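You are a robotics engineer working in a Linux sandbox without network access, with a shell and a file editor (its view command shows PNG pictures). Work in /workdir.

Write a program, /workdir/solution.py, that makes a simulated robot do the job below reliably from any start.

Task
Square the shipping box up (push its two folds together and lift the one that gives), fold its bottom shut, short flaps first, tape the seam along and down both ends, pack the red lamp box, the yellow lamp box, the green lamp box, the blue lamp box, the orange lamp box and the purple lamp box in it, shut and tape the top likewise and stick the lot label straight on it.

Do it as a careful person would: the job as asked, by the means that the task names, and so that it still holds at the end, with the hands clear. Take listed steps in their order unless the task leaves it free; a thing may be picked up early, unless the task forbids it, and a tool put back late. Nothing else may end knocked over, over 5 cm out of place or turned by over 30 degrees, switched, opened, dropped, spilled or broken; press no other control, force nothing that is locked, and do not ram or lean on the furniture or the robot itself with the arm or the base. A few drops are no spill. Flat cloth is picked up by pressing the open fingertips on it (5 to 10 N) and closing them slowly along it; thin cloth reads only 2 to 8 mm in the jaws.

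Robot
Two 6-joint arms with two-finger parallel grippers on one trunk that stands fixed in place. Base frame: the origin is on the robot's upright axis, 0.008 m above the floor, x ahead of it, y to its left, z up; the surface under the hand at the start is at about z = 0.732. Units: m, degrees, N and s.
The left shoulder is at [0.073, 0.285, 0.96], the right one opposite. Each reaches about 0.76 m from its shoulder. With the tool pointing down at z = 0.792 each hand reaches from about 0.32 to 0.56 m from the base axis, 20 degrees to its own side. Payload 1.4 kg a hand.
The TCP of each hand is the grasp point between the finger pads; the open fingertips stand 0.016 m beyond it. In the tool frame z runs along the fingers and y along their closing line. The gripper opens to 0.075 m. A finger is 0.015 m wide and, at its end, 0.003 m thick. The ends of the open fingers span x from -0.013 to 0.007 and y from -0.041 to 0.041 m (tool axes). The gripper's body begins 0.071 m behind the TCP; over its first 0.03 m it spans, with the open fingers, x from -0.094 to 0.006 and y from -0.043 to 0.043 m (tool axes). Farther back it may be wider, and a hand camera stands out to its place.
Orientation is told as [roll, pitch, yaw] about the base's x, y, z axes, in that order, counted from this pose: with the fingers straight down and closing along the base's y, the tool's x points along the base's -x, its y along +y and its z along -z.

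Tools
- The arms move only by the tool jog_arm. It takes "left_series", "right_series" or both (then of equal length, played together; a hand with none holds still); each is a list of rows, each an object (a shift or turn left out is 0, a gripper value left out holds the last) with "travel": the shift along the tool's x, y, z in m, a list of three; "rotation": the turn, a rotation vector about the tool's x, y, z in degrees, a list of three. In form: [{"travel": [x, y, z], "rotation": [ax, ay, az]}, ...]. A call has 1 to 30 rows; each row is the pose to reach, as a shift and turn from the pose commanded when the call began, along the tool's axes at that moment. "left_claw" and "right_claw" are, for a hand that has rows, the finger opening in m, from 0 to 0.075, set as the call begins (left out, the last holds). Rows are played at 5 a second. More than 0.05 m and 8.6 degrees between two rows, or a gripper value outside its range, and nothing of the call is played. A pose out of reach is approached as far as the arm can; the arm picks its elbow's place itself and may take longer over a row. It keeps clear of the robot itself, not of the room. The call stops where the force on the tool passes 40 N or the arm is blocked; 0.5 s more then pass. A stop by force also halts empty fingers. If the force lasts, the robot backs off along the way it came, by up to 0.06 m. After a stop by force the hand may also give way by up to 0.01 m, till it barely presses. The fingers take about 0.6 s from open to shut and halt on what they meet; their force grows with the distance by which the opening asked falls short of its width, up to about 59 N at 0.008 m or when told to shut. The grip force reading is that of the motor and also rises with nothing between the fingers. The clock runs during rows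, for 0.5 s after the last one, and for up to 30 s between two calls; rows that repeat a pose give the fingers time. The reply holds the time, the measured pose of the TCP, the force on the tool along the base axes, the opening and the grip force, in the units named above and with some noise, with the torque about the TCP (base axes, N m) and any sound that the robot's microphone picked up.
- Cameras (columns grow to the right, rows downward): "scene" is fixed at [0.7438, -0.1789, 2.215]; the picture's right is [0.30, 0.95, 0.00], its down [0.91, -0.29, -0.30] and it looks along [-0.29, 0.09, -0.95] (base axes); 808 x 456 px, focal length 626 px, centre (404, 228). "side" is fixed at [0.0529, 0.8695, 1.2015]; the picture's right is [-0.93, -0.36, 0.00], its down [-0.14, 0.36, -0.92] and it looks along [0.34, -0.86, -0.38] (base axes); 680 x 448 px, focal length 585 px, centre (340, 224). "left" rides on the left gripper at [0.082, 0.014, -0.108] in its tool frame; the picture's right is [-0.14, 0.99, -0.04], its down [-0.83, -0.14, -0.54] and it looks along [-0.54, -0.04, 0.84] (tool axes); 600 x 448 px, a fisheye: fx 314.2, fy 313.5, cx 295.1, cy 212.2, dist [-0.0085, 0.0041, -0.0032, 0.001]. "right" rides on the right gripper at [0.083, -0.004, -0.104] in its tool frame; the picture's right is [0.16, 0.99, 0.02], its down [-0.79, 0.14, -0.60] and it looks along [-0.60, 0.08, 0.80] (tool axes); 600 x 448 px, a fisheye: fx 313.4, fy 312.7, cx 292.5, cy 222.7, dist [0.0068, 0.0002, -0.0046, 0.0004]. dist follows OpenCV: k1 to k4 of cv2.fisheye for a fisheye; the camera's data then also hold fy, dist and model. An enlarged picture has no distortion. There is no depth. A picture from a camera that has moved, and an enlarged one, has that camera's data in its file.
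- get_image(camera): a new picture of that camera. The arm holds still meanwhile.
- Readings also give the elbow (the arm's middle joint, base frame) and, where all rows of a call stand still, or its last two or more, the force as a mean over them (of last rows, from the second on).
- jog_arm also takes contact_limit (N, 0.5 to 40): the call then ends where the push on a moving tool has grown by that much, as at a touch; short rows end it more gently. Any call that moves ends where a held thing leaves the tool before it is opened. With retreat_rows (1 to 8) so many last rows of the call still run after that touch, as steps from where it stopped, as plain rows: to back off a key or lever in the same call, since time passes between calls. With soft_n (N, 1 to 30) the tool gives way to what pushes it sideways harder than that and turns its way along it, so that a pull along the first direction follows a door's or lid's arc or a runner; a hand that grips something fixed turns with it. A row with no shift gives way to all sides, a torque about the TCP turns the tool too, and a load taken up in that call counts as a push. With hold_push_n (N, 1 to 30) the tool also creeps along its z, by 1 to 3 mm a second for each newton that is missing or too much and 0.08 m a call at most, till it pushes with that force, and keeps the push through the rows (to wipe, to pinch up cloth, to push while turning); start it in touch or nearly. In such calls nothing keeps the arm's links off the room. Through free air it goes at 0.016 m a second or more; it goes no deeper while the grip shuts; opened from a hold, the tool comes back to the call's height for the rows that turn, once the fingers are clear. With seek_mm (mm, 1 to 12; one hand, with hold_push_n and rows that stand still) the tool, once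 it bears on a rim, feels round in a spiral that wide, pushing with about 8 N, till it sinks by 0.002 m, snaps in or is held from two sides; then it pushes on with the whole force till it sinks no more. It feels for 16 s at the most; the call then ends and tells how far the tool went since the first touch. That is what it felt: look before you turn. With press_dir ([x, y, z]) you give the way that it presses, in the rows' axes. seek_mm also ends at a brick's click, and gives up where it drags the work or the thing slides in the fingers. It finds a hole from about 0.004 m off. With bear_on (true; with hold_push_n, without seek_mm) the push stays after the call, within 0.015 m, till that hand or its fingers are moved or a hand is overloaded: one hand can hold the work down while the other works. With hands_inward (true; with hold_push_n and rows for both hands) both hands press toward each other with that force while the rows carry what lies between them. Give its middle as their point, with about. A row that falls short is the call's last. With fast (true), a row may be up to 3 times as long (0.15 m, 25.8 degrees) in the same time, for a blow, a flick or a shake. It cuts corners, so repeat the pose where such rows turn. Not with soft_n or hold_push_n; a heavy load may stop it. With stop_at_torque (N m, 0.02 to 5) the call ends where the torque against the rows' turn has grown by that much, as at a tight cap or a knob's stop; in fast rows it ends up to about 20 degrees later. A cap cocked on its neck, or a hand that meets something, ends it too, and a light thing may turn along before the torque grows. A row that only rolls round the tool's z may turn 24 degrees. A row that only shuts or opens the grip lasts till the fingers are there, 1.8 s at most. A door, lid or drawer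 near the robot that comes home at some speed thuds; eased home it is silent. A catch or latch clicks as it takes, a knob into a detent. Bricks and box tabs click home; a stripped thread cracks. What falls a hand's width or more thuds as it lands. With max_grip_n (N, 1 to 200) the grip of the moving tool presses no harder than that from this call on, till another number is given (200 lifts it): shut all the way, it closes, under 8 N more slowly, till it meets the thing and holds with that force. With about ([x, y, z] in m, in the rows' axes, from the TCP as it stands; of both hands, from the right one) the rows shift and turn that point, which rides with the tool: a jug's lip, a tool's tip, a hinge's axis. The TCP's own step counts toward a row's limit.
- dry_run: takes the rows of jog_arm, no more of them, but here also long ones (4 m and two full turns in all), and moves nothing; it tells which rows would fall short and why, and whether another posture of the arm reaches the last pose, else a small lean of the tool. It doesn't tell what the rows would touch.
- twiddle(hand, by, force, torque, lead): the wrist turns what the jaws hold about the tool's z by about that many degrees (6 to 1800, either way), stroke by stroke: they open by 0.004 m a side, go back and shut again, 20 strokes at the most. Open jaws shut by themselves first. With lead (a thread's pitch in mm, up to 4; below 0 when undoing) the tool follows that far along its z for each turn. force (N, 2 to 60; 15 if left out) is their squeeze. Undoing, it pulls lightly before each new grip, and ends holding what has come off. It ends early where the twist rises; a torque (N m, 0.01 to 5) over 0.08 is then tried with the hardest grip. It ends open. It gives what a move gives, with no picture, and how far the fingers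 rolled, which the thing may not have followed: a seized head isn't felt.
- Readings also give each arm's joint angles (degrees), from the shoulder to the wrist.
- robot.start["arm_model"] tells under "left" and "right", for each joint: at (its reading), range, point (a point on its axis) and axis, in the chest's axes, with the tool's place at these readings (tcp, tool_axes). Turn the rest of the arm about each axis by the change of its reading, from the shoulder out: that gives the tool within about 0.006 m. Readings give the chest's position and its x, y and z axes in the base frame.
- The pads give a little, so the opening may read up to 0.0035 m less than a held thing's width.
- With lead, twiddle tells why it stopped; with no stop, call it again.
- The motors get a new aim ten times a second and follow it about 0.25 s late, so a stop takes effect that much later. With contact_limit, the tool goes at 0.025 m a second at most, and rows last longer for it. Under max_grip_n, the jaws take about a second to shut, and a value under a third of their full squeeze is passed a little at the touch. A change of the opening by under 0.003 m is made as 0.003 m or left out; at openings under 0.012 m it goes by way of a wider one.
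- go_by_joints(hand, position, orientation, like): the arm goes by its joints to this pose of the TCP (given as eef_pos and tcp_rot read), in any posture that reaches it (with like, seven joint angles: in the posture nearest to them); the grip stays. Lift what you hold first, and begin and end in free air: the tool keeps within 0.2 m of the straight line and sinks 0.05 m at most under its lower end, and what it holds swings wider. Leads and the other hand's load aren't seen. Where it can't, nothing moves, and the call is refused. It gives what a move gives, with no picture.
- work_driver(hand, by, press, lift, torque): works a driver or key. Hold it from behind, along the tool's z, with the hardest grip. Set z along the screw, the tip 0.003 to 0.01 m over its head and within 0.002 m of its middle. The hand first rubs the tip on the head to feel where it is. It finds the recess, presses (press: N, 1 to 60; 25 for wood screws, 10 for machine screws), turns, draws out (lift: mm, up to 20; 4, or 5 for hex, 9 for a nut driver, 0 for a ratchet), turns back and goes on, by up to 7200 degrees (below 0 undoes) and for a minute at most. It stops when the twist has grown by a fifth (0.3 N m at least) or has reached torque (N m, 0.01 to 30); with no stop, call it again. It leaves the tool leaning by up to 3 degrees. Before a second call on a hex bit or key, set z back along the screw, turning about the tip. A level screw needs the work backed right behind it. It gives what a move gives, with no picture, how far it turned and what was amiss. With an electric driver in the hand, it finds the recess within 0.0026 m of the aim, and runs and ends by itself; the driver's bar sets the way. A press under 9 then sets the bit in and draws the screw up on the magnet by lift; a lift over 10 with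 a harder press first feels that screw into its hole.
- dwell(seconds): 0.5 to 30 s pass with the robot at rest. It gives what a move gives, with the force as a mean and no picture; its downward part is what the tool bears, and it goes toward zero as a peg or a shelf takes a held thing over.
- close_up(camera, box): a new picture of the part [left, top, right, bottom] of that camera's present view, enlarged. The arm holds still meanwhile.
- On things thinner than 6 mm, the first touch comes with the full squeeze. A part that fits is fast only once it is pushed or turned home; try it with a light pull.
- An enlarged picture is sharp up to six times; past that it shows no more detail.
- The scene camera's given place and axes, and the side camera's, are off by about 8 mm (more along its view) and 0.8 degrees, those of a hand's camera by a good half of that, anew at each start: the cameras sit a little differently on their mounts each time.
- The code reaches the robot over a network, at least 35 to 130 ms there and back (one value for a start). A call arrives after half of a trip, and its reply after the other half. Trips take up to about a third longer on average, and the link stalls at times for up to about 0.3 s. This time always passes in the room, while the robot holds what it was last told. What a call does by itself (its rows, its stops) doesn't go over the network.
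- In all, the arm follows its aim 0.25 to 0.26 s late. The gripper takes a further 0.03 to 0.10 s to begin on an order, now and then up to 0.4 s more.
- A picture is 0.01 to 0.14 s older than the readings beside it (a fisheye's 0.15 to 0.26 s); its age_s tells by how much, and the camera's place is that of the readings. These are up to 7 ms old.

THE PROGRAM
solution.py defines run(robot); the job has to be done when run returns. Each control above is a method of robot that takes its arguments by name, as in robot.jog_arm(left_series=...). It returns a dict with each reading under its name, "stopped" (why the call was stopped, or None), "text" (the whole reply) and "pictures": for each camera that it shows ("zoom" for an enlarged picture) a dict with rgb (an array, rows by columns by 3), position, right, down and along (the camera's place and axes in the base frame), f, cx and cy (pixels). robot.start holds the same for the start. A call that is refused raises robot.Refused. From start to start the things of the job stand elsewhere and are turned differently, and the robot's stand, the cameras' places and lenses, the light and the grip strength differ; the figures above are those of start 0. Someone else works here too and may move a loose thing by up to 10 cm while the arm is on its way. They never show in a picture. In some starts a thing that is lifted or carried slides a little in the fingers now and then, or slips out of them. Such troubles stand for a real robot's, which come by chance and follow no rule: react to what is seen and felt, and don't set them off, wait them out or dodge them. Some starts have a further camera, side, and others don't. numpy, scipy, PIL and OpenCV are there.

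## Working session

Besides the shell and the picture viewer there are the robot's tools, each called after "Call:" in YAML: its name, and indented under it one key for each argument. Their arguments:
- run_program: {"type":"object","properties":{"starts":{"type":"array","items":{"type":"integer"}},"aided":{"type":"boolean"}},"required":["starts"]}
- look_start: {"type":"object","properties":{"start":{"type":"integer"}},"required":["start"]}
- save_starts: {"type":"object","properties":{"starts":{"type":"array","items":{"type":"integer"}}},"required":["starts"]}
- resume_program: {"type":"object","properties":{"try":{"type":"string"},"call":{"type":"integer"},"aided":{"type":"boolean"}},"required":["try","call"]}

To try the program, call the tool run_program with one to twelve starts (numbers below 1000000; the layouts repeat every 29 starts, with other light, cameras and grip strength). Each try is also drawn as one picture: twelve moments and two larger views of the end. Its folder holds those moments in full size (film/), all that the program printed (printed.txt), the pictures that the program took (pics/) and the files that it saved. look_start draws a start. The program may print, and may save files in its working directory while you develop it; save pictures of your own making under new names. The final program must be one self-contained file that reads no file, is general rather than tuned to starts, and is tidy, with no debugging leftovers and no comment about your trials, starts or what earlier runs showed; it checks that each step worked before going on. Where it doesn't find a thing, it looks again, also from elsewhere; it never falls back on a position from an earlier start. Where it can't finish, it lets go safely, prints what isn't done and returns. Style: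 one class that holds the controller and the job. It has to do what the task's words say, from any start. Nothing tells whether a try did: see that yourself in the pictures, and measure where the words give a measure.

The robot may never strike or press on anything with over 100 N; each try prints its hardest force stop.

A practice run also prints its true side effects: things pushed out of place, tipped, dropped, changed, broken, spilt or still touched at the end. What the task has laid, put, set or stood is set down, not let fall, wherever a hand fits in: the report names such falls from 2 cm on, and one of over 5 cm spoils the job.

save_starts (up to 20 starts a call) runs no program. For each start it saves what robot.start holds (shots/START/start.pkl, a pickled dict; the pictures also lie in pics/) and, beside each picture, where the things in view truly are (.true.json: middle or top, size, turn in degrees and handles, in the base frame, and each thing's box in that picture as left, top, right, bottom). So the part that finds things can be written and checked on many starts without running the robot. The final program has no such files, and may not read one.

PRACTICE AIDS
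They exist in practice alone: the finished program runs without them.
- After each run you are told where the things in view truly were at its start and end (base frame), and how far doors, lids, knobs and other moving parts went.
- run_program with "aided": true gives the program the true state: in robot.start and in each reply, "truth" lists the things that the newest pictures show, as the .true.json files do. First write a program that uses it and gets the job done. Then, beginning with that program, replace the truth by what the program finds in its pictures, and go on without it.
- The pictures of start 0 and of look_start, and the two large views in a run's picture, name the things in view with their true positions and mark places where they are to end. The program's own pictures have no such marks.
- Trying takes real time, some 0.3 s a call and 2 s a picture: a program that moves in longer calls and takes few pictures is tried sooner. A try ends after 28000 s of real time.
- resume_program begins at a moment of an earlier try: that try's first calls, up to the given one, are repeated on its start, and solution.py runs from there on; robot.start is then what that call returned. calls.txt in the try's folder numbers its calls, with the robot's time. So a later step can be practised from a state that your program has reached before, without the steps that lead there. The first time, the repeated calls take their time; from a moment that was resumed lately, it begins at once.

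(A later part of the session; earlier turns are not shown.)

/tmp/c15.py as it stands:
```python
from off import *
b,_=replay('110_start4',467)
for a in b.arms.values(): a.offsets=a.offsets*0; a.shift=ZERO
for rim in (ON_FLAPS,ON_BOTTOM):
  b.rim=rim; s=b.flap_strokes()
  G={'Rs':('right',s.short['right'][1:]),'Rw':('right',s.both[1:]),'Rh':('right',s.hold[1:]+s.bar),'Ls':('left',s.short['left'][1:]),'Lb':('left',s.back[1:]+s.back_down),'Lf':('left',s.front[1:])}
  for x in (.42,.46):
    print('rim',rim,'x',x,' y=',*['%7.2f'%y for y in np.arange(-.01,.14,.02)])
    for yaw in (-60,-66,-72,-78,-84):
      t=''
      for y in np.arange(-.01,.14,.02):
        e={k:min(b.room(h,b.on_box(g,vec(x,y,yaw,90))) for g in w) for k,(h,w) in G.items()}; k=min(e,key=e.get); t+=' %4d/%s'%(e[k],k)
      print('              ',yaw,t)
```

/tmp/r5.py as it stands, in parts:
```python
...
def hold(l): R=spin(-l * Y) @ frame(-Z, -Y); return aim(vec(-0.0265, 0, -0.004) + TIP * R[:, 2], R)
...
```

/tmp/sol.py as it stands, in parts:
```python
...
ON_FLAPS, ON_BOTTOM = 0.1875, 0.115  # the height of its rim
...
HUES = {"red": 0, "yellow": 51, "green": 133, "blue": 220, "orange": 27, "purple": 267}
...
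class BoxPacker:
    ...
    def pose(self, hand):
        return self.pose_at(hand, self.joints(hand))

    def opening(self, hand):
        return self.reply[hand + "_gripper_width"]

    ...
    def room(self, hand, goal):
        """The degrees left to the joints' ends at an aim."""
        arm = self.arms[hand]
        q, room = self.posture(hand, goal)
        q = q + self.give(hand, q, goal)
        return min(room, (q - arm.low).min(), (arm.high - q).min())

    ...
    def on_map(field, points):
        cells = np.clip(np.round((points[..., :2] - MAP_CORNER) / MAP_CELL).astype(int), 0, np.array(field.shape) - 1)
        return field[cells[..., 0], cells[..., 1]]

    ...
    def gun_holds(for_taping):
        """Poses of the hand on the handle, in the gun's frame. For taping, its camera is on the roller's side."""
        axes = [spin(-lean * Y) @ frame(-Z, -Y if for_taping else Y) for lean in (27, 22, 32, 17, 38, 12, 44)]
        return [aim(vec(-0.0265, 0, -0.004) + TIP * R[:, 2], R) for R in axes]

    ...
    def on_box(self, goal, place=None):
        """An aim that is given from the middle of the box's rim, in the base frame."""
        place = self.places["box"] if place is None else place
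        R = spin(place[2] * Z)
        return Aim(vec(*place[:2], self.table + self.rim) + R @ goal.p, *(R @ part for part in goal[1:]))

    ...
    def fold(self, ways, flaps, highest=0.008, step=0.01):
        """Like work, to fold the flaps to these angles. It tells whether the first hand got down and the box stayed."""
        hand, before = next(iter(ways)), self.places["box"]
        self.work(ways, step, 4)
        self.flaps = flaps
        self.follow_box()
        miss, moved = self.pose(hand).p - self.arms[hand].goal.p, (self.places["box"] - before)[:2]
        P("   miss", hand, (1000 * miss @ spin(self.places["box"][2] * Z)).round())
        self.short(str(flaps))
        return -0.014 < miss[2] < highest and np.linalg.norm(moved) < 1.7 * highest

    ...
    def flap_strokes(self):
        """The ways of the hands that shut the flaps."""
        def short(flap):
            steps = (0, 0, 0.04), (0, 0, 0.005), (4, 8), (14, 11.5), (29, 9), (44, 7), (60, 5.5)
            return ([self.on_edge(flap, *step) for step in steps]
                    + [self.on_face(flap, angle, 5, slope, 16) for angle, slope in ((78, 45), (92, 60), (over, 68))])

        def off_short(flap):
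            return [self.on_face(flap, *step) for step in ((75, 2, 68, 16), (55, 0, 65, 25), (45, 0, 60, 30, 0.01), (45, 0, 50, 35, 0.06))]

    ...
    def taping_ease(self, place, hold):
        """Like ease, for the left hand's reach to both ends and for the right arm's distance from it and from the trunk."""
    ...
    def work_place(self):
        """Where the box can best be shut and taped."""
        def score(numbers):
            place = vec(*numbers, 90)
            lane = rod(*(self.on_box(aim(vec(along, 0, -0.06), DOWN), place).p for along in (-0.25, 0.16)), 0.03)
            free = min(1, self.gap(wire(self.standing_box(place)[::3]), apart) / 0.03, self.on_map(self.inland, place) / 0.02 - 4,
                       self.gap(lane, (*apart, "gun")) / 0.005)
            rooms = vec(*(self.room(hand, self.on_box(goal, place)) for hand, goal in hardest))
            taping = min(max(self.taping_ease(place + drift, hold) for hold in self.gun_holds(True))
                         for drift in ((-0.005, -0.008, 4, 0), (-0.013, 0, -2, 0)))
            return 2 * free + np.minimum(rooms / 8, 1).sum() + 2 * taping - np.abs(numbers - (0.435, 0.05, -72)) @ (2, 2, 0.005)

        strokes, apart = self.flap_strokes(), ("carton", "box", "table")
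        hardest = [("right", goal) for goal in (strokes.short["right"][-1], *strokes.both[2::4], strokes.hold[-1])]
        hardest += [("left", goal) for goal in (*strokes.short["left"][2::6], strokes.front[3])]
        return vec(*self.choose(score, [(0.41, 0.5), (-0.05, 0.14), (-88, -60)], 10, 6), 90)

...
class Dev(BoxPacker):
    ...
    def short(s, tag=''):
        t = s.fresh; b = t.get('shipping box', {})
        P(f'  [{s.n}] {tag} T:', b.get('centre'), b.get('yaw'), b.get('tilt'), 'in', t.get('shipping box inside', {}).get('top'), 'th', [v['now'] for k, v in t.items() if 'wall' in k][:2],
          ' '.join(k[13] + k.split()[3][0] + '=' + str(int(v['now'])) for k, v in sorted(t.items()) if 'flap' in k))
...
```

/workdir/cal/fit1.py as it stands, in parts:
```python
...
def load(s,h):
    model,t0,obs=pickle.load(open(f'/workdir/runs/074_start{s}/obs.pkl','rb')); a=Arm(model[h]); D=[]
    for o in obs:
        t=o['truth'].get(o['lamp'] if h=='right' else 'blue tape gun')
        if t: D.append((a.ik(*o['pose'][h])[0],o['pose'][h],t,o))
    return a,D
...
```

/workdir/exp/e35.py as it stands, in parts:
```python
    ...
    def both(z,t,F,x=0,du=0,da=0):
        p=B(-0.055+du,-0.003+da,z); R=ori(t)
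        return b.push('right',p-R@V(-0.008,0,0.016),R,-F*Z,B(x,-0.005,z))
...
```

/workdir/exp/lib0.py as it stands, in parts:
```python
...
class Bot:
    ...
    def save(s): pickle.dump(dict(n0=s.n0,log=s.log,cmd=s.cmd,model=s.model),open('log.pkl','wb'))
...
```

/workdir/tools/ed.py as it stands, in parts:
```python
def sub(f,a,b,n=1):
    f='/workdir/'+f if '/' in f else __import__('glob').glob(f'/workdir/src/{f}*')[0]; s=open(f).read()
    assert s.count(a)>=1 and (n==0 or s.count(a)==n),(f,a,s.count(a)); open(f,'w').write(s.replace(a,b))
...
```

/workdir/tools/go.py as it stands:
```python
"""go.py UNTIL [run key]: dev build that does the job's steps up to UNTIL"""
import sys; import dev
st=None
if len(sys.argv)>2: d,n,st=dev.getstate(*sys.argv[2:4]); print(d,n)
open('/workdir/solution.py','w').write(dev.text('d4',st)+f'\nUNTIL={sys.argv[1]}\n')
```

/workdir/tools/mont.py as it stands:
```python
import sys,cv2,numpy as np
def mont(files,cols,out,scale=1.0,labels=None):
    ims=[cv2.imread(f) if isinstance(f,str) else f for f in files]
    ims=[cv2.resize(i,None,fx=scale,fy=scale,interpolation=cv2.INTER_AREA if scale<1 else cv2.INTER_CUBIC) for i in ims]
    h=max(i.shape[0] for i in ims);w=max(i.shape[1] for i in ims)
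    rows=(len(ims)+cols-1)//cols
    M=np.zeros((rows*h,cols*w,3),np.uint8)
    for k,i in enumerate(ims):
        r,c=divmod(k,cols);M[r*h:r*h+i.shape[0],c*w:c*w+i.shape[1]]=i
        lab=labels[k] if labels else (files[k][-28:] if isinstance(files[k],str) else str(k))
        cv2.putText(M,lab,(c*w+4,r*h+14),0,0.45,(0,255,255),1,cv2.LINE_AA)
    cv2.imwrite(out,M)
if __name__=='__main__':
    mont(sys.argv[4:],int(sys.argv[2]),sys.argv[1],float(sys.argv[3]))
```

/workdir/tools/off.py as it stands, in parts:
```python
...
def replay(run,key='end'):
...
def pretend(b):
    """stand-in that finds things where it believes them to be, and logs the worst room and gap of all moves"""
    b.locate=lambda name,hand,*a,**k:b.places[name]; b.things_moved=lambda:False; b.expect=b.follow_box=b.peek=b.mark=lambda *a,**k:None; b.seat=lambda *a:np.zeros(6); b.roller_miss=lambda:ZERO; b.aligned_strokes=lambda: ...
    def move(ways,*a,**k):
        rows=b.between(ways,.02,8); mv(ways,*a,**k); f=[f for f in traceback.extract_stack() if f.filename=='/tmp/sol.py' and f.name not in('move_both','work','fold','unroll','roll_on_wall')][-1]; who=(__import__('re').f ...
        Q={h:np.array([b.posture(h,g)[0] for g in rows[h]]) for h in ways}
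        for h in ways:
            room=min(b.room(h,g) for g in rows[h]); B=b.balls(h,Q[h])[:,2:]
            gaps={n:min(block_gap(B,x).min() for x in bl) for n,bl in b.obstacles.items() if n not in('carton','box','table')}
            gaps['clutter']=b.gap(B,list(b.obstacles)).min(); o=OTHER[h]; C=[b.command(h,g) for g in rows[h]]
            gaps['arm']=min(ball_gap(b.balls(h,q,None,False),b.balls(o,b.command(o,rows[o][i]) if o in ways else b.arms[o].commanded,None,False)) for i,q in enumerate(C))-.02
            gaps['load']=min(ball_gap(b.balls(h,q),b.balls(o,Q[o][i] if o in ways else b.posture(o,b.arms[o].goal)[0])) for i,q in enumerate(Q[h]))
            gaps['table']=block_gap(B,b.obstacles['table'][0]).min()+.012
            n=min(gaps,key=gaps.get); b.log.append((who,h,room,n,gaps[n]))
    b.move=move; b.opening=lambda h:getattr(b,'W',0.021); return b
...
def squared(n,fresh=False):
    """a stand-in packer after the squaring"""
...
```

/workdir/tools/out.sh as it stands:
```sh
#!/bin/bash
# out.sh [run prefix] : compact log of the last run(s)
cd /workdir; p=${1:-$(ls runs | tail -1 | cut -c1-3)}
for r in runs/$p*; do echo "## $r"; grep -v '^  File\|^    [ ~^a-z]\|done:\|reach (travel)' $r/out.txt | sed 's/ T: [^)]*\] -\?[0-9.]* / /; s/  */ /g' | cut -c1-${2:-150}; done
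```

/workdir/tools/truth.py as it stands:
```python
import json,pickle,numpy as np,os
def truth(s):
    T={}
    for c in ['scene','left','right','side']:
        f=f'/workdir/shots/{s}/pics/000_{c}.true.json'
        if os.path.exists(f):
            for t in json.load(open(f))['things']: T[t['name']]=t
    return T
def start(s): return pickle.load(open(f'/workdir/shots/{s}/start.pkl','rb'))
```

```bash
cd /workdir; bash tools/out.sh 111 | head -50
```

```text
## runs/111_start4
[array([ -4., -16., 2.]), array([ 2., -6., -2.])]
 box [ 0.441 0.019 -62.53 91.648 90. 90. 90.075 90. ] 0.88
 [467] T: None None None in [0.442, 0.017, 0.753] th [88.8, 88.8] bt=90 ft=90 lb=89 lt=90 rt=90
[array([-20., 26., 1.]), array([-2., -5., -2.])]
 box [ 0.441 0.019 -62.572 91.887 90. 90. 90.076 90. ] 0.87
 [469] T: None None None in [0.442, 0.017, 0.753] th [88.8, 88.8] bt=90 ft=90 lb=89 lt=90 rt=90
[array([-20., 26., 0.]), array([-1., -5., -2.])]
 box [ 0.441 0.019 -63.064 92.062 90. 90. 90.081 90. ] 0.88
 [471] T: None None None in [0.442, 0.017, 0.753] th [88.8, 88.8] bt=90 ft=90 lb=89 lt=90 rt=90
[array([-20., 25., 0.]), array([-2., -6., -2.])]
 box [ 0.441 0.019 -62.351 91.75 90. 90. 90.093 90. ] 0.9
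 [473] T: None None None in [0.442, 0.017, 0.753] th [88.8, 88.8] bt=90 ft=90 lb=89 lt=90 rt=90
[array([-21., 26., 0.]), array([-1., -6., -2.])]
 box [ 0.441 0.019 -62.533 91.948 90. 90. 90.096 90. ] 0.87
 [475] T: None None None in [0.442, 0.017, 0.753] th [88.8, 88.8] bt=90 ft=90 lb=89 lt=90 rt=90
[array([-21., 26., 1.]), array([-1., -5., -2.])]
 box [ 0.441 0.019 -62.489 92.166 90. 90. 90.136 90. ] 0.88
 [477] T: None None None in [0.442, 0.017, 0.753] th [88.8, 88.8] bt=90 ft=90 lb=89 lt=90 rt=90
[array([-21., 26., 1.]), array([-1., -5., -2.])]
 box [ 0.441 0.019 -62.914 92.158 90. 90. 90.102 90. ] 0.87
 [479] T: None None None in [0.442, 0.017, 0.753] th [88.8, 88.8] bt=90 ft=90 lb=89 lt=90 rt=90
[array([-21., 25., 1.]), array([-1., -6., -2.])]
 box [ 0.441 0.019 -63.067 92.508 90. 90. 90.054 90. ] 0.88
 [481] T: None None None in [0.442, 0.017, 0.753] th [88.8, 88.8] bt=90 ft=90 lb=89 lt=90 rt=90
[array([ 3., 22., 1.]), array([ 3., -6., -2.])]

== [483] t=932.6 s15
 box [ 0.439 0.017 -63.142 91.321 90. 89.62 89.879 90. ] 0.9
 taping ease -2.0098825720349462 -0.9781476007338056
 box [ 0.439 0.017 -62.629 90.961 90. 89.641 89.716 90. ] 0.93
[497] !! the left forearm leant on something, up to 9 N
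 seat [-0.0002 -0.0003 -0. -0.0081 -0.6242 -0.0753] 0.7
 roll [-2.5 2.1 -0.4] 0.73
[501] !! left hand out of reach, approached as far as the arm can: row 4 (row 4: the arm would meet the other arm; short by 0.003 m and 1.0 degrees)
[501] !! the left forearm leant on something, up to 9 N
ABORT work
RuntimeError: a move was cut short: out of reach


== [502] t=962.5 end
```

```bash
cd /workdir
sed -i "s/for k,(h,w) in G.items()}/for k,(h,w) in G.items() if k not in sys.argv}/" /tmp/c15.py; ./py /tmp/c15.py Rs Ls 2>&1 | grep -v Depr
```

```text
rim 0.1875 x 0.42  y=   -0.01    0.01    0.03    0.05    0.07    0.09    0.11    0.13
               -60    24/Lb   21/Lb   18/Lb   16/Lb   10/Rh  -13/Rh  -19/Rh  -26/Rh
               -66    23/Rw   21/Rw   19/Rw   17/Rw   10/Rh  -13/Rh  -19/Rh  -26/Rh
               -72    16/Rw   14/Rw   12/Rw   10/Rw    9/Rw  -13/Rh  -20/Rh  -27/Rh
               -78    10/Rw    8/Rw    6/Rw    4/Rw    0/Lf  -14/Rh  -21/Rh  -28/Rh
               -84     4/Rw    0/Lf   -3/Lf   -8/Lf  -12/Lf  -17/Lf  -22/Rh  -29/Rh
rim 0.1875 x 0.46  y=   -0.01    0.01    0.03    0.05    0.07    0.09    0.11    0.13
               -60    22/Rh   17/Rh    6/Rh  -14/Rh  -19/Rh  -26/Rh  -32/Rh  -38/Rh
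               -66    22/Rh   18/Rh    7/Rh  -13/Rh  -19/Rh  -25/Rh  -32/Rh  -38/Rh
               -72    19/Rw   17/Rw    8/Rh  -13/Rh  -19/Rh  -25/Rh  -31/Rh  -38/Rh
               -78    13/Rw    9/Lf    3/Lf  -14/Rh  -19/Rh  -26/Rh  -32/Rh  -39/Rh
               -84    -5/Lf  -10/Lf  -14/Lf  -18/Lf  -22/Lf  -27/Rh  -33/Rh  -40/Rh
rim 0.115 x 0.42  y=   -0.01    0.01    0.03    0.05    0.07    0.09    0.11    0.13
               -60    13/Rh   15/Rh   12/Lb   10/Lb    7/Lb    5/Lb    4/Lb  -13/Rh
               -66    14/Rh   15/Lb   13/Lb   10/Lb    8/Lb    7/Lb    6/Lb  -13/Rh
               -72    16/Rh   14/Rw   12/Rw   10/Rw    9/Rw    7/Rw    6/Rw  -13/Rh
               -78    10/Rw    8/Rw    6/Rw    4/Rw    3/Rw    1/Rw    0/Rw  -13/Rh
               -84     4/Rw    2/Rw    0/Rw   -1/Rw   -2/Rw   -4/Rw   -6/Lf  -14/Rh
rim 0.115 x 0.46  y=   -0.01    0.01    0.03    0.05    0.07    0.09    0.11    0.13
               -60    18/Rh   20/Rh   20/Lb   17/Lb   11/Rh  -12/Rh  -19/Rh  -26/Rh
               -66    18/Rh   20/Rh   21/Lb   19/Lb   12/Rh  -12/Rh  -18/Rh  -25/Rh
               -72    19/Rw   17/Rw   15/Rw   13/Rw   12/Rw  -12/Rh  -18/Rh  -25/Rh
               -78    13/Rw   11/Rw    9/Rw    7/Rw    6/Rw  -12/Rh  -19/Rh  -26/Rh
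               -84     7/Rw    4/Lf    0/Lf   -4/Lf   -8/Lf  -12/Rh  -19/Rh  -26/Rh
```

```bash
cd /workdir && bash tools/out.sh 110_start11 170 | sed -n '/s2/,$p' | head -50; cat src/55_square.py
```

```text
== [90] t=150.3 s2
fold 0.0006
20 0.0222
[ 0.4436 0.2131 -68.0756] [ 0.4368 0.1881 -71.9929 91.0036]
 [122] squared 0 in [0.393, 0.171, 0.813] th [91.7, 88.3] bb=0 bt=0 lb=0 lt=0

== [122] t=228.8 s3
 [127] carried 63 in [0.375, 0.012, 0.955] th [95.8, 84.2] bb=-2 fb=1 lb=0 rb=0
 [129] set 64 in [0.373, 0.015, 0.932] th [96.1, 83.9] bb=-2 fb=1 lb=0 rb=0
[132] reach -20.0 left [ 35. 56. 13. 88. 98. -45.]
[ 0.4486 0.0184 -77.6459 90. ]
 box [ 0.45 0.029 -77.955 82.905 -0.984 0.886 3.325 0.59 ] 0.95

== [134] t=277.7 s4
 box [ 0.449 0.029 -78.254 82.523 0. 0. 2.648 0.344] 1.03
 box [ 0.443 0.077 -78.311 84.327 0. 56. -0.001 0.678] 1.09
 miss left [8. 1. 2.]
 [138] (0, 56, 0, 0) 90 in [0.442, 0.084, 0.915] th [84.5, 95.5] bb=-1 bt=1 fb=1 rb=31 rt=0
 AGAIN: the right flap doesn't fold
 box [ 0.438 0.122 -76.691 84.367 -0. 56.005 -0.644 0.581] 1.0
 box [ 0.438 0.122 -76.769 84.38 -0.001 56. -0.349 0.618] 1.03
 box [ 0.431 0.185 -78.303 83.779 -0. 56. -0.194 0.691] 1.01
 miss left [-5. -4. 1.]
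 [145] (0, 56, 0, 0) 90 in [0.43, 0.192, 0.916] th [95.9] bb=-1 bt=1 fb=1 ft=0 rb=31 rt=0
 AGAIN: the right flap doesn't fold
 box [ 0.428 0.229 -75.752 83.718 0. 56. -0.498 0.76 ] 0.99
 box [ 0.429 0.228 -75.547 83.747 0. 55.978 -0.085 0.491] 1.13
 box [ 0.426 0.291 -77.571 83.81 -0.046 56. -0.521 2.247] 1.0
 miss left [-2. -6. -0.]
 [152] (0, 56, 0, 0) 90 in [0.424, 0.297, 0.918] th [96.1] bb=-1 bt=1 fb=1 ft=0 lb=0 rb=33
 AGAIN: the right flap doesn't fold
ABORT Traceback (most recent call last):
RuntimeError: the right flap doesn't fold


== [153] t=320.2 end
    # ------------------------------------------------------------------ squaring the carton up

    def fold_aims(self, place, points, tilts=(28, 15), squeeze=0, down=0, across=0):
        """Aims with the shut fingertips on the two folds, which lie at these points (along u, up)."""
        u, a = mix(place[2], X, Y), mix(place[2], Y, -X)
        tips = [vec(*place[:2], self.table) + along * u + across * a + up * Z for along, up in points]
        push = squeeze * unit(tips[1] - tips[0])
        return {hand: self.leaned(hand, aim(tip, spin(-SIDE[hand] * tilt * a) @ frame(-Z, -u), force), u, range(8, 45, 7))
                for hand, tip, tilt, force in zip(HANDS, tips, tilts, (push - down * Z, -push))}

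    def opening_aims(self, place, rise, tip):
        """The right wall has risen off the table by rise degrees, and the front wall by tip."""
        hinge = vec(LENGTH / 2 + 0.002, 0.002)
        points = [hinge + 0.222 * mix(tip, -X, Y)[:2], hinge + 0.15 * mix(rise, X, Y)[:2]]
        tilts = np.interp(tip, (0, 15, 55), (28, 40, 45)), np.interp(rise, (28, 56, 90), (15, 38, 46))
        return self.fold_aims(place, points, tilts, np.interp(rise + tip, (30, 70), (6, 3)))

    def lift_aim(self, crease, yaw, pitch, skew, depth=0.047):
        """A pinch on a long flap that points down toward its crease by pitch degrees."""
        u, inward = mix(yaw, X, Y), mix(pitch, mix(yaw, Y, -X), -Z)
        return aim(crease - (FLAP - depth) * inward, frame(mix(skew, inward, u), np.cross(u, inward)))

    def upper_crease(self, place):
        corner = place[3] if len(place) > 3 else 90
        return (vec(*place[:2], self.table + 1.5 * BOARD) + WIDTH * mix(corner, mix(place[2], X, Y), Z)
                - HEIGHT / 2 * mix(place[2], Y, -X))

    def lift_ease(self, place, pitch, skew):
        aims = [self.lift_aim(self.upper_crease(place), place[2], pitch, skew, depth) for depth in (0.047, -0.02)]
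        return self.ease("left", aims, ("carton", "arm"), 0.05) - (pitch + abs(skew)) / 200

    @staticmethod
    def sliding_way(start, end):
        """Places on the flat carton's way, which first leads off from the things at its right."""
        return [start, *np.linspace(start - 0.015 * mix(start[2], X, Y), end, 4)]

    def squaring_ease(self, place):
        """How well the carton can be brought to a place and opened there."""
        gaps = [self.gap(wire(self.lying_carton(*step)[6:]), ("carton", "table"))
                for step in self.sliding_way(self.places["carton"], place)]
        free = min(1, gaps[-1] / 0.025, self.on_map(self.inland, place) / 0.02 - 3) + 100 * min(0, min(gaps) - min(gaps[0], 0.015))
        if free < 0:
            return free - 9
        steps = [self.fold_aims(place, FOLDS + vec((-0.011, 0), (0.011, 0)), down=5)]
        steps += [self.opening_aims(place, *angles) for angles in ((30, 0), (56, 34), (90, 53), (90, 0))]
        lift = max(self.lift_ease(place, pitch, skew) for pitch, skew in ((8, 14), (20, 20)))
        return free + self.ease_of_both(steps, ["carton"]) + lift - 2 * np.linalg.norm((place - (0.42, 0.07, -88)) * (1, 1, 0.003))

    def reach_folds(self, plan):
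        """Sets the fingertips down beside the flat carton, after a last look. plan gives their tilts and place across."""
        outside = FOLDS + vec((-0.011, 0.003), (0.011, 0.003))
        for _ in range(4):
            before, hold = self.places["carton"], plan()
            for hand, goal in self.fold_aims(before, outside + (0, 0.1), **hold).items():
                self.travel(hand, goal, 0)
            place = self.locate("carton", "left")
            above, beside = (self.fold_aims(place, outside + (0, up), **hold) for up in (0.1, 0))
            if (all(np.linalg.norm(self.pose(hand).p - above[hand].p) < 0.015 for hand in HANDS) and not self.things_moved()
                    and self.ease_of_both([beside], ["carton"]) > 0):
                self.move_both([above, beside], 0.012)
                return hold
        raise RuntimeError("the hands don't get at the carton's folds")

    def slide_carton(self, end):
        """Takes the flat carton between the fingertips and slides it to a place."""
        def hold_of(numbers):
            return {"tilts": numbers[:2], "across": numbers[2]}

        def score(numbers):
            steps = [self.fold_aims(place, FOLDS + vec((-0.011, 0), (0.011, 0)), **hold_of(numbers))
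                     for place in self.sliding_way(self.places["carton"], end)]
            footing = min(self.on_map(self.inland, aims["left"].p) for aims in steps)
            return (self.ease_of_both(steps, ["carton"]) + min(1, footing / 0.02)
                    - np.abs(numbers - (15, 3, -0.02)) @ (0.005, 0.005, 1))

        hold = self.reach_folds(lambda: hold_of(self.choose(score, [(-10, 22), (-25, 10), (-0.115, 0.04)], 8, 6)))
        way = self.sliding_way(self.places["carton"], end)
        beside = [self.fold_aims(way[0], FOLDS + vec((-out, 0), (out, 0.003)), down=2, **hold) for out in (0.011, -0.001)]
        self.move_both(beside, 0.005)
        self.move_both([self.fold_aims(place, FOLDS + vec((0, 0), (0, 0.003)), squeeze=4, down=1.5, **hold) for place in way])
        self.move_both([self.fold_aims(end, FOLDS + vec((-0.011, up), (0.011, up)), **hold) for up in (0.004, 0.1)])
        self.note("carton", end)

    def folds_held(self, place):
        """Whether the carton is still between the fingertips: if one slips off, the left one runs on."""
        return (self.pose("left").p[:2] - place[:2]) @ mix(place[2], X, Y)[:2] < FOLDS[0, 0] + 0.008

    def touch_right_fold(self, place, height):
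        """Sets the right fingertips against the fold's edge at a height that is measured up from the table."""
        def aims(out, up, squeeze=0):
            return self.fold_aims(place, FOLDS + vec((0, 0), (out, up)), squeeze=squeeze, down=3)

        self.move_both([aims(0.01, 0.003), aims(0.01, -0.009)], 0.005)
        tip = self.pose("right")
        wanted = min(tip.p[2] - self.table, 0.003) + height - np.abs(tip.R[2]) @ (0.0065, 0.006, 0)
        up = wanted + 0.001
        for _ in range(4):
            self.move_both([aims(0.008, up), aims(-0.001, up), aims(0, up, 5)], 0.004)
            miss = self.table + wanted - self.pose("right").p[2]
            P("fold", round(miss, 4))
            if abs(miss) < 0.0013 or not self.folds_held(place):
                break
            up += 0.8 * miss
        return self.folds_held(place)

    def crack_open(self, place):
        """Lifts the right fold a little and pushes the folds together. It tells whether the carton gave."""
        def apart():
            return np.linalg.norm(self.pose("left").p - self.pose("right").p)

        self.move_both([self.fold_aims(place, FOLDS + vec((-0.011, 0), (0.011, 0.003)), down=3)], 0.005)
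        for _ in range(3):
            if not self.touch_right_fold(place, next(self.fold_heights)):
                break
            lying, flat = {hand: arm.goal for hand, arm in self.arms.items()}, apart()
            raised = [FOLDS[0], FOLDS[0] + flat * mix(12, X, Y)[:2]]
            self.move_both([{hand: goal._replace(force=1.6 * goal.force) for hand, goal in lying.items()}])
            for squeeze in range(8, 27, 3):
                self.move_both([self.fold_aims(place, raised, squeeze=squeeze, down=3 + squeeze / 8)] * 2, 0.008, 3)
                if apart() < flat - 0.002 - 0.0007 * squeeze:
                    P(squeeze, round(flat - apart(), 4))
                    return apart() > flat - 0.003 * squeeze
            self.move_both([self.fold_aims(place, raised, squeeze=5, down=3), lying], 0.008, 3)
        return False

    def square_up(self):
        """Opens the carton so far past square that it springs back to square. It tells whether it did."""
        best = self.choose(self.squaring_ease, [(0.39, 0.53), (-0.08, 0.28), (-115, -60)], 12)
        if self.squaring_ease(best) > self.squaring_ease(self.places["carton"]) + 0.06:
            self.slide_carton(best)
        self.reach_folds(dict)
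        place = self.places["carton"]
        gave = self.crack_open(place)
        if gave:
            self.move_both([self.opening_aims(place, *angles)
                            for angles in ((30, 0), (32, 15), (42, 27), (56, 34), (75, 40), (90, 45), (90, 53))])
            self.call("dwell", seconds=8)
            self.move_both([self.opening_aims(place, 90, tip) for tip in (45, 30, 20, 10, 0)])
            self.note("carton", vec(*place, 90))
        u = mix(place[2], X, Y)
        self.move_both([{hand: shifted(self.arms[hand].goal, by)
                         for hand, by in zip(HANDS, (0.03 * Z - 0.025 * u, 0.02 * Z + 0.04 * gave * u))}])
        for hand in HANDS:
            self.stand_back(hand)
        opened = self.spot_carton(self.look("scene", self.patch(vec(*place[:2], self.table), 0.25, 0.3, 0.05).reshape(-1, 3)),
                                  vec(*place, 90), 0.1) if gave else None
        P(place, opened)
        self.short("squared")
        if opened is None or opened[3] < 45:
            self.locate("carton", "left", place)
            return False
        self.note("carton", opened)
        return True

    def stand_up(self):
        """Takes the lying carton by a bottom flap and stands it on its top flaps."""
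        place, target = self.places["carton"], self.work_place()
        pitch, skew = self.choose(lambda angles: self.lift_ease(place, *angles), [(5, 25), (12, 22)])
        crease, yaw = self.upper_crease(place), place[2]
        pinch = self.lift_aim(crease, yaw, pitch, skew)
        self.travel("left", shifted(pinch, -0.075 * mix(yaw, Y, -X)), 0.05)
        self.move({"left": [pinch]})
        self.grip("left", 0)
        a = mix(target[2], Y, -X)
        edge = vec(*target[:2], self.table + 0.011) - 0.06 * a
        arc = [self.lift_aim(edge + 0.241 * mix(angle + 39.5, -a, Z), target[2], 66, skew) for angle in (63, 72, 82, 92)]
        self.move({"left": [self.lift_aim(crease + 0.085 * Z, yaw, 50, skew), shifted(arc[0], 0.02 * Z)]}, 0.012)
        self.peek("carried")
        self.move({"left": arc[:1]}, 0.004)
        self.peek("set")
        self.grip("left", 0.035)
        self.move({"left": arc[1:]}, 0.008)
        self.move({"left": [shifted(arc[-1], 0.07 * Z - 0.01 * a)]})
        del self.obstacles["carton"]
        self.note("box", target)
        self.stand_back("left")
        P(target)
        self.locate("box", "left")
```

```bash
cd /workdir && for r in runs/10[3-9]_* runs/110_*; do if grep -q carried $r/out.txt; then echo "${r#runs/} $(grep -E 'squared|carried| set ' $r/out.txt | head -3 | sed -E 's/.*(squared|carried|set).* in \[([^]]*)\] th \[([^]]*)\].*/\1 [\2] \3/' | tr '\n' ' ') $(grep -A1 -m1 's4$' $r/out.txt | tail -1 | awk '{print $6}')"; fi; done | cut -c1-210
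```

```text
104_start0 squared [0.364, 0.048, 0.81] 91.6, 91.6 carried [0.356, 0.025, 0.945] 90.6, 89.4 set [0.357, 0.027, 0.928] 92.4, 87.6  head
104_start1 squared [0.397, 0.042, 0.816] 91.6, 88.4 carried [0.359, 0.002, 0.958] 90.2, 89.8 set [0.358, 0.004, 0.937] 91.5, 88.5  head
104_start2 squared [0.395, 0.138, 0.822] 91.6, 88.4 carried [0.343, 0.03, 0.965] 92.6, 87.4 set [0.342, 0.03, 0.942] 92.7, 87.3  head
104_start7 squared [0.435, 0.128, 0.825] 91.6, 88.4 carried [0.35, 0.033, 0.969] 91.0, 89.0 set [0.349, 0.033, 0.946] 91.0, 89.0  head
104_start9 squared [0.396, 0.108, 0.81] 91.7, 88.3 carried [0.337, 0.043, 0.948] 91.8, 88.2 set [0.339, 0.044, 0.929] 93.1, 86.9  head
110_start1 squared [0.401, 0.05, 0.816] 91.6, 88.4 carried [0.356, 0.01, 0.958] 90.0, 90.0 set [0.356, 0.011, 0.936] 91.0, 89.0  head
110_start10 squared [0.353, 0.138, 0.811] 91.6, 88.4 carried [0.359, 0.026, 0.959] 92.9, 87.1 set [0.358, 0.027, 0.935] 92.9, 87.1  head
110_start11 squared [0.393, 0.171, 0.813] 91.7, 88.3 carried [0.375, 0.012, 0.955] 95.8, 84.2 set [0.373, 0.015, 0.932] 96.1, 83.9  head
110_start12 squared [0.401, 0.081, 0.812] 91.7, 88.3 carried [0.344, 0.031, 0.954] 90.2, 89.8 set [0.344, 0.032, 0.932] 90.2, 89.8  head
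110_start3 squared [0.415, 0.066, 0.811] 91.6, 91.6 carried [0.36, 0.019, 0.959] 89.8, 90.2 set [0.361, 0.019, 0.935] 89.8, 90.2  head
110_start4 squared [0.439, 0.127, 0.824]  carried [0.348, 0.018, 0.963] 93.3, 86.7 set [0.348, 0.02, 0.943] 95.0, 85.0  head
110_start5 squared [0.397, 0.048, 0.828] 91.6, 88.4 carried [0.361, 0.003, 0.974] 90.4, 89.6 set [0.361, 0.005, 0.949] 90.4, 89.6  head
110_start8 squared [0.352, 0.055, 0.826] 91.6, 91.6 carried [0.359, 0.003, 0.975] 90.2, 89.8 set [0.358, 0.004, 0.95] 90.2, 89.8  head
```

```bash
cd /workdir && bash tools/out.sh 110_start5 170 | sed -n '/s5/,$p' | head -30; sed -n '165,182p' runs/110_start5/calls.txt | cut -c1-200; ls runs/110_start5/pics | grep png | sort -n | tail -8; ls runs/110_start5/film | tail -2
```

```text
== [164] t=363.3 s5
 box [ 0.444 0.012 -75.033 88.431 90. 90. 89.328 89.71 ] 0.87
 taping ease -0.4024839042062847 -0.9563047559630355
 box [ 0.449 0.014 -75.187 88.875 90. 90. 89.192 89.835] 0.96
[177] !! stopped in row 4 (left hand): the held thing left the tool; the commanded pose is now the measured one
ABORT ^^^^^^^^^^^^^^^^^^^^^^^^^^^^^^^^^^^
InterruptedError: a thing has slipped out of the left hand


== [179] t=384.8 end
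165 366.3 s jog_arm
166 366.4 s close_up
167 368.0 s jog_arm
168 368.1 s close_up
169 371.8 s jog_arm
170 372.9 s dwell
171 373.0 s get_image
172 375.4 s jog_arm
173 377.0 s jog_arm
174 378.4 s jog_arm
175 379.5 s dwell
176 379.5 s get_image
177 382.1 s jog_arm
178 383.4 s dwell
179 384.8 s jog_arm
183_zoom.png
186_zoom.png
190_zoom.png
194_zoom.png
198_zoom.png
200_zoom.png
204_left.png
209_left.png
10_332s.png
11_385s.png
```

```bash
cd /workdir && ./py -c "
from PIL import Image
im=Image.open('runs/110_start5/film.png'); w,h=im.size
im.crop((0,int(h*0.61),640,h-20)).save('view/b.png')"; ./py tools/mont.py 3 0.8 runs/110_start5/pics/204_left.png runs/110_start5/pics/209_left.png view/b.png; cat > /tmp/c17.py <<'E'
from off import *
for n in (171,176,'end'):
    b,V=replay('110_start5',n); print(n,b.opening('left'),b.reply['left_grasp_force'],b.pose('left').p,b.places['gun'],b.table,b.heard[-3:],{k:v for k,v in b.truth.get('blue tape gun',{}).items() if k in('centre','yaw','tilt')})
E
./py /tmp/c17.py 2>&1 | grep -v Depr
```

```text
171 0.0498 0.0 [0.5762 0.5107 0.8379] [  0.5911   0.4959 -42.8094] 0.7460196037874754 [] {'centre': [0.613, 0.492, 0.779], 'yaw': -41.0, 'tilt': 0}
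176 0.0218 50.3 [0.5749 0.5102 0.7945] [  0.5896   0.4982 -41.1333] 0.7460196037874754 [] {'centre': [0.615, 0.493, 0.812], 'yaw': -41.0, 'tilt': 1}
end 0.0 38.9 [0.6056 0.4714 0.9656] [  0.6056   0.4714 -41.1333] 0.7460196037874754 [] {'centre': [0.615, 0.493, 0.812], 'yaw': -41.0, 'tilt': 1}Traceback (most recent call last):
  File "/workdir/tools/mont.py", line 14, in <module>
    mont(sys.argv[4:],int(sys.argv[2]),sys.argv[1],float(sys.argv[3]))
                      ~~~^^^^^^^^^^^^^
ValueError: invalid literal for int() with base 10: '0.8'
```

View /workdir/view/a.png

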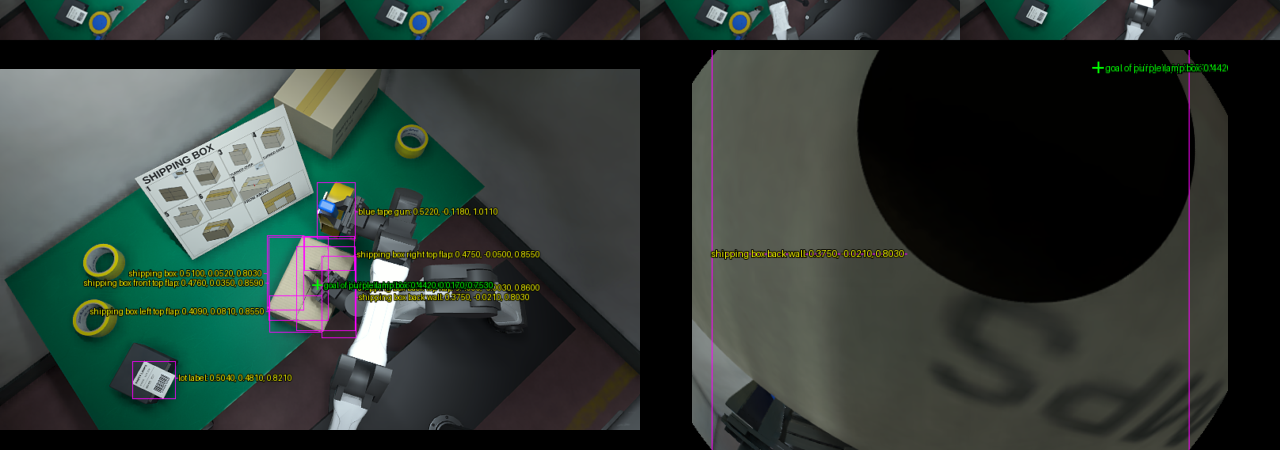

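```bash
cd /workdir && ./py tools/mont.py view/a.png 3 0.7 runs/110_start5/pics/204_left.png runs/110_start5/pics/209_left.png view/b.png
```

```text
(no output)
```

View /workdir/view/a.png

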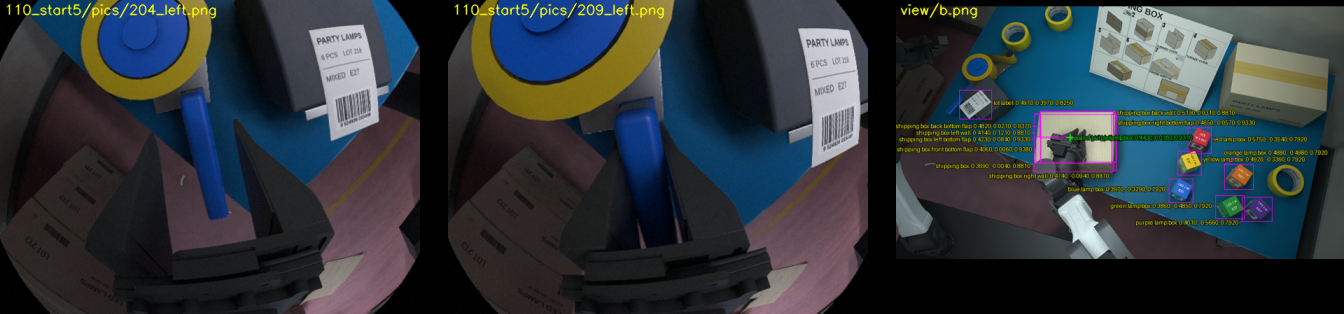

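```bash
cd /workdir
cat tools/ed.py; cat tools/drycheck2.py; cat tools/both.sh
```

```text
def sub(f,a,b,n=1):
    f='/workdir/'+f if '/' in f else __import__('glob').glob(f'/workdir/src/{f}*')[0]; s=open(f).read()
    assert s.count(a)>=1 and (n==0 or s.count(a)==n),(f,a,s.count(a)); open(f,'w').write(s.replace(a,b))
def method(f,name,new):
    import re
    f=__import__('glob').glob(f'/workdir/src/{f}*')[0]; s=open(f).read()
    m=re.search(r'(    @staticmethod\n)?    def %s\(.*?\n\n(?=    def |    @|    # ---|\Z)'%name,s,re.S); assert m,name
    open(f,'w').write(s[:m.start()]+(new.strip('\n')+'\n\n' if new else '')+s[m.end():])
from off import *
for n in map(int,sys.argv[1:]):
    b=squared(n); t=time.process_time(); g=b.places['gun']; h=0
    try:
        b.stand_up(); p=b.places['box']; b.shut_flaps(); b.tape(); e=max(b.taping_ease(p,h) for h in b.gun_holds(True)); b.turn_over()
    except RuntimeError as e: print(e,[f.name for f in traceback.extract_tb(e.__traceback__)][1:4],traceback.extract_tb(e.__traceback__)[1].line); continue
    print(n,*p[:3].round(3),'in%.2f'%b.on_map(b.inland,p),'%.1f'%e,'reparked'*(g is not b.places['gun']),issues(b,[('take','gun'),('lay_gun','gun'),('set_down','gun')]),'cpu',round(time.process_time()-t),flush=True)
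#!/bin/bash
# runs a script over all layouts on two cores
cd /workdir; export OMP_NUM_THREADS=1 OPENBLAS_NUM_THREADS=1
./py $1 $(seq 0 14) > /tmp/o1 2>&1 & ./py $1 $(seq 15 29) > /tmp/o2 2>&1; wait; cat /tmp/o1 /tmp/o2 | cut -c1-${2:-220}
```

```bash
cd /workdir && cat > /tmp/e.py <<'E'
from ed import *
sub('55','crease + 0.085 * Z','crease + 0.11 * Z')
sub('60','((78, 45), (92, 60), (over, 68))','((78, 43), (92, 54), (over, 58))')
sub('60','((75, 2, 68, 16), (55, 0, 65, 25), (45, 0, 60, 30, 0.01)','((75, 2, 58, 16), (55, 0, 58, 25), (45, 0, 58, 30, 0.01)')
sub('60','np.linalg.norm(moved) < 1.7 * highest','np.linalg.norm(moved) < highest + 0.014')
sub('65','''            taping = min(max(self.taping_ease(place + drift, hold) for hold in self.gun_holds(True))
                         for drift in ((-0.005, -0.008, 4, 0), (-0.013, 0, -2, 0)))
            return 2 * free + np.minimum(rooms / 8, 1).sum()''','''            taping = min(max(self.taping_ease(place + drift + spread, hold) for hold in self.gun_holds(True))
                         for spread in ((0.004, -0.005, 3, 0), (-0.004, 0.004, -3, 0)))
            return 2 * free + np.minimum(rooms / 10, 0.8).sum()''')
sub('65','''("carton", "box", "table")
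        hardest =''','''("carton", "box", "table")
        drift = (-0.005, -0.005, 1, 0) if self.rim == ON_FLAPS else (0.006, -0.022, 8, 0)  # as the flaps are folded
        hardest =''')
sub('tools/off.py',"b.fold=lambda *a:fo(*a) or True","b.fold=lambda *a:fo(*a) or True; ro=b.roll_on_wall; b.roll_on_wall=lambda *a:ro(*a) or True")
E
./py /tmp/e.py; cat > /tmp/c18.py <<'E'
from off import *
for n in map(int,sys.argv[1:]):
    b=squared(n); s=str(n)
    for b.rim,d in ((ON_FLAPS,(-.005,-.005,1,0)),(ON_BOTTOM,(.006,-.022,8,0))):
        if b.rim==ON_BOTTOM:
            for k in HUES: b.obstacles.pop(k,0)
        p=b.work_place(); st=b.flap_strokes()
        G={'Rs':('right',st.short['right'][1:]),'Rw':('right',st.both[1:]),'Rh':('right',st.hold[2:]+st.bar),'Ls':('left',st.short['left'][1:]),'Lb':('left',st.back[1:]+st.back_down),'Lf':('left',st.front[1:])}
        s+=' | %d %d %d in%.2f tape %.1f '%(*(p[:3]*(1000,1000,1)),b.on_map(b.inland,p),max(b.taping_ease(p+d,h) for h in b.gun_holds(True)))+' '.join('%s%d'%(k,r) for k,(h,w) in G.items() if (r:=min(b.room(h,b.on_box(g,p)) for g in w))<4)
    print(s,flush=True)
E
bash tools/both.sh /tmp/c18.py | grep -v Depr
```

```text
Still running in the background as job /tmp/bash_jobs.1000/c22ef4250feb (pid 17016).
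```

```bash
cat /tmp/bash_jobs.1000/c22ef4250feb/stdout
```

```text
0 | 430 74 -67 in0.17 tape 0.9  | 432 96 -74 in0.17 tape 0.8 
1 | 428 72 -68 in0.10 tape 1.0  | 437 99 -74 in0.11 tape 0.9 
2 | 435 57 -71 in0.12 tape 0.9  | 448 83 -76 in0.14 tape 0.8 
3 | 427 73 -68 in0.18 tape 1.0  | 458 76 -77 in0.21 tape 0.8 
4 | 440 52 -69 in0.10 tape 0.7  | 444 86 -76 in0.10 tape 0.8 
5 | 442 39 -75 in0.10 tape 0.3  | 449 71 -78 in0.10 tape 0.9 
6 | 442 59 -70 in0.09 tape 0.9  | 463 69 -77 in0.11 tape 0.9 
7 | 435 57 -68 in0.12 tape 0.8  | 443 85 -76 in0.14 tape 0.8 
8 | 427 66 -67 in0.19 tape 1.0  | 424 106 -73 in0.19 tape 0.8 
9 | 424 74 -66 in0.10 tape 0.9  | 443 91 -75 in0.12 tape 0.8 
10 | 427 72 -67 in0.22 tape 1.0  | 440 96 -74 in0.23 tape 0.8 
11 | 458 42 -73 in0.10 tape 0.3  | 466 69 -78 in0.11 tape 1.0 
12 | 434 66 -69 in0.13 tape 1.0  | 436 95 -74 in0.13 tape 0.8 
13 | 434 68 -67 in0.15 tape 1.0  | 455 77 -77 in0.17 tape 0.9 
14 | 442 58 -70 in0.14 tape 0.9  | 466 66 -78 in0.16 tape 1.0 
15 | 471 19 -76 in0.10 tape -0.1  | 466 66 -79 in0.09 tape 0.9 
16 | 427 68 -69 in0.12 tape 1.0  | 441 88 -75 in0.14 tape 0.9 
17 | 435 60 -70 in0.10 tape 0.8  | 444 87 -76 in0.11 tape 1.0 
18 | 423 68 -66 in0.12 tape 1.0  | 439 91 -75 in0.13 tape 0.9 
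19 | 422 73 -65 in0.12 tape 1.0  | 421 101 -73 in0.11 tape 0.7 
20 | 425 70 -69 in0.18 tape 0.9  | 423 106 -72 in0.18 tape 0.8 
21 | 435 63 -69 in0.19 tape 1.0  | 425 96 -72 in0.17 tape 0.5 
22 | 436 66 -68 in0.10 tape 1.0  | 434 96 -74 in0.10 tape 0.8 
23 | 430 52 -72 in0.10 tape 0.7  | 428 102 -74 in0.10 tape 0.9 
24 | 435 57 -68 in0.21 tape 0.8  | 424 106 -73 in0.20 tape 0.8 
25 | 425 73 -66 in0.16 tape 1.0  | 446 84 -76 in0.18 tape 0.8 
26 | 431 69 -68 in0.19 tape 1.0  | 451 77 -77 in0.21 tape 0.7 
27 | 428 74 -67 in0.19 tape 0.9  | 436 100 -74 in0.19 tape 0.9 
28 | 432 72 -67 in0.21 tape 0.9  | 439 91 -75 in0.22 tape 0.9 
29 | 422 79 -63 in0.16 tape 0.7  | 438 89 -75 in0.18 tape 0.8 
```

```bash
cd /workdir && ./py tools/go.py 18
```

```text
(no output)
```

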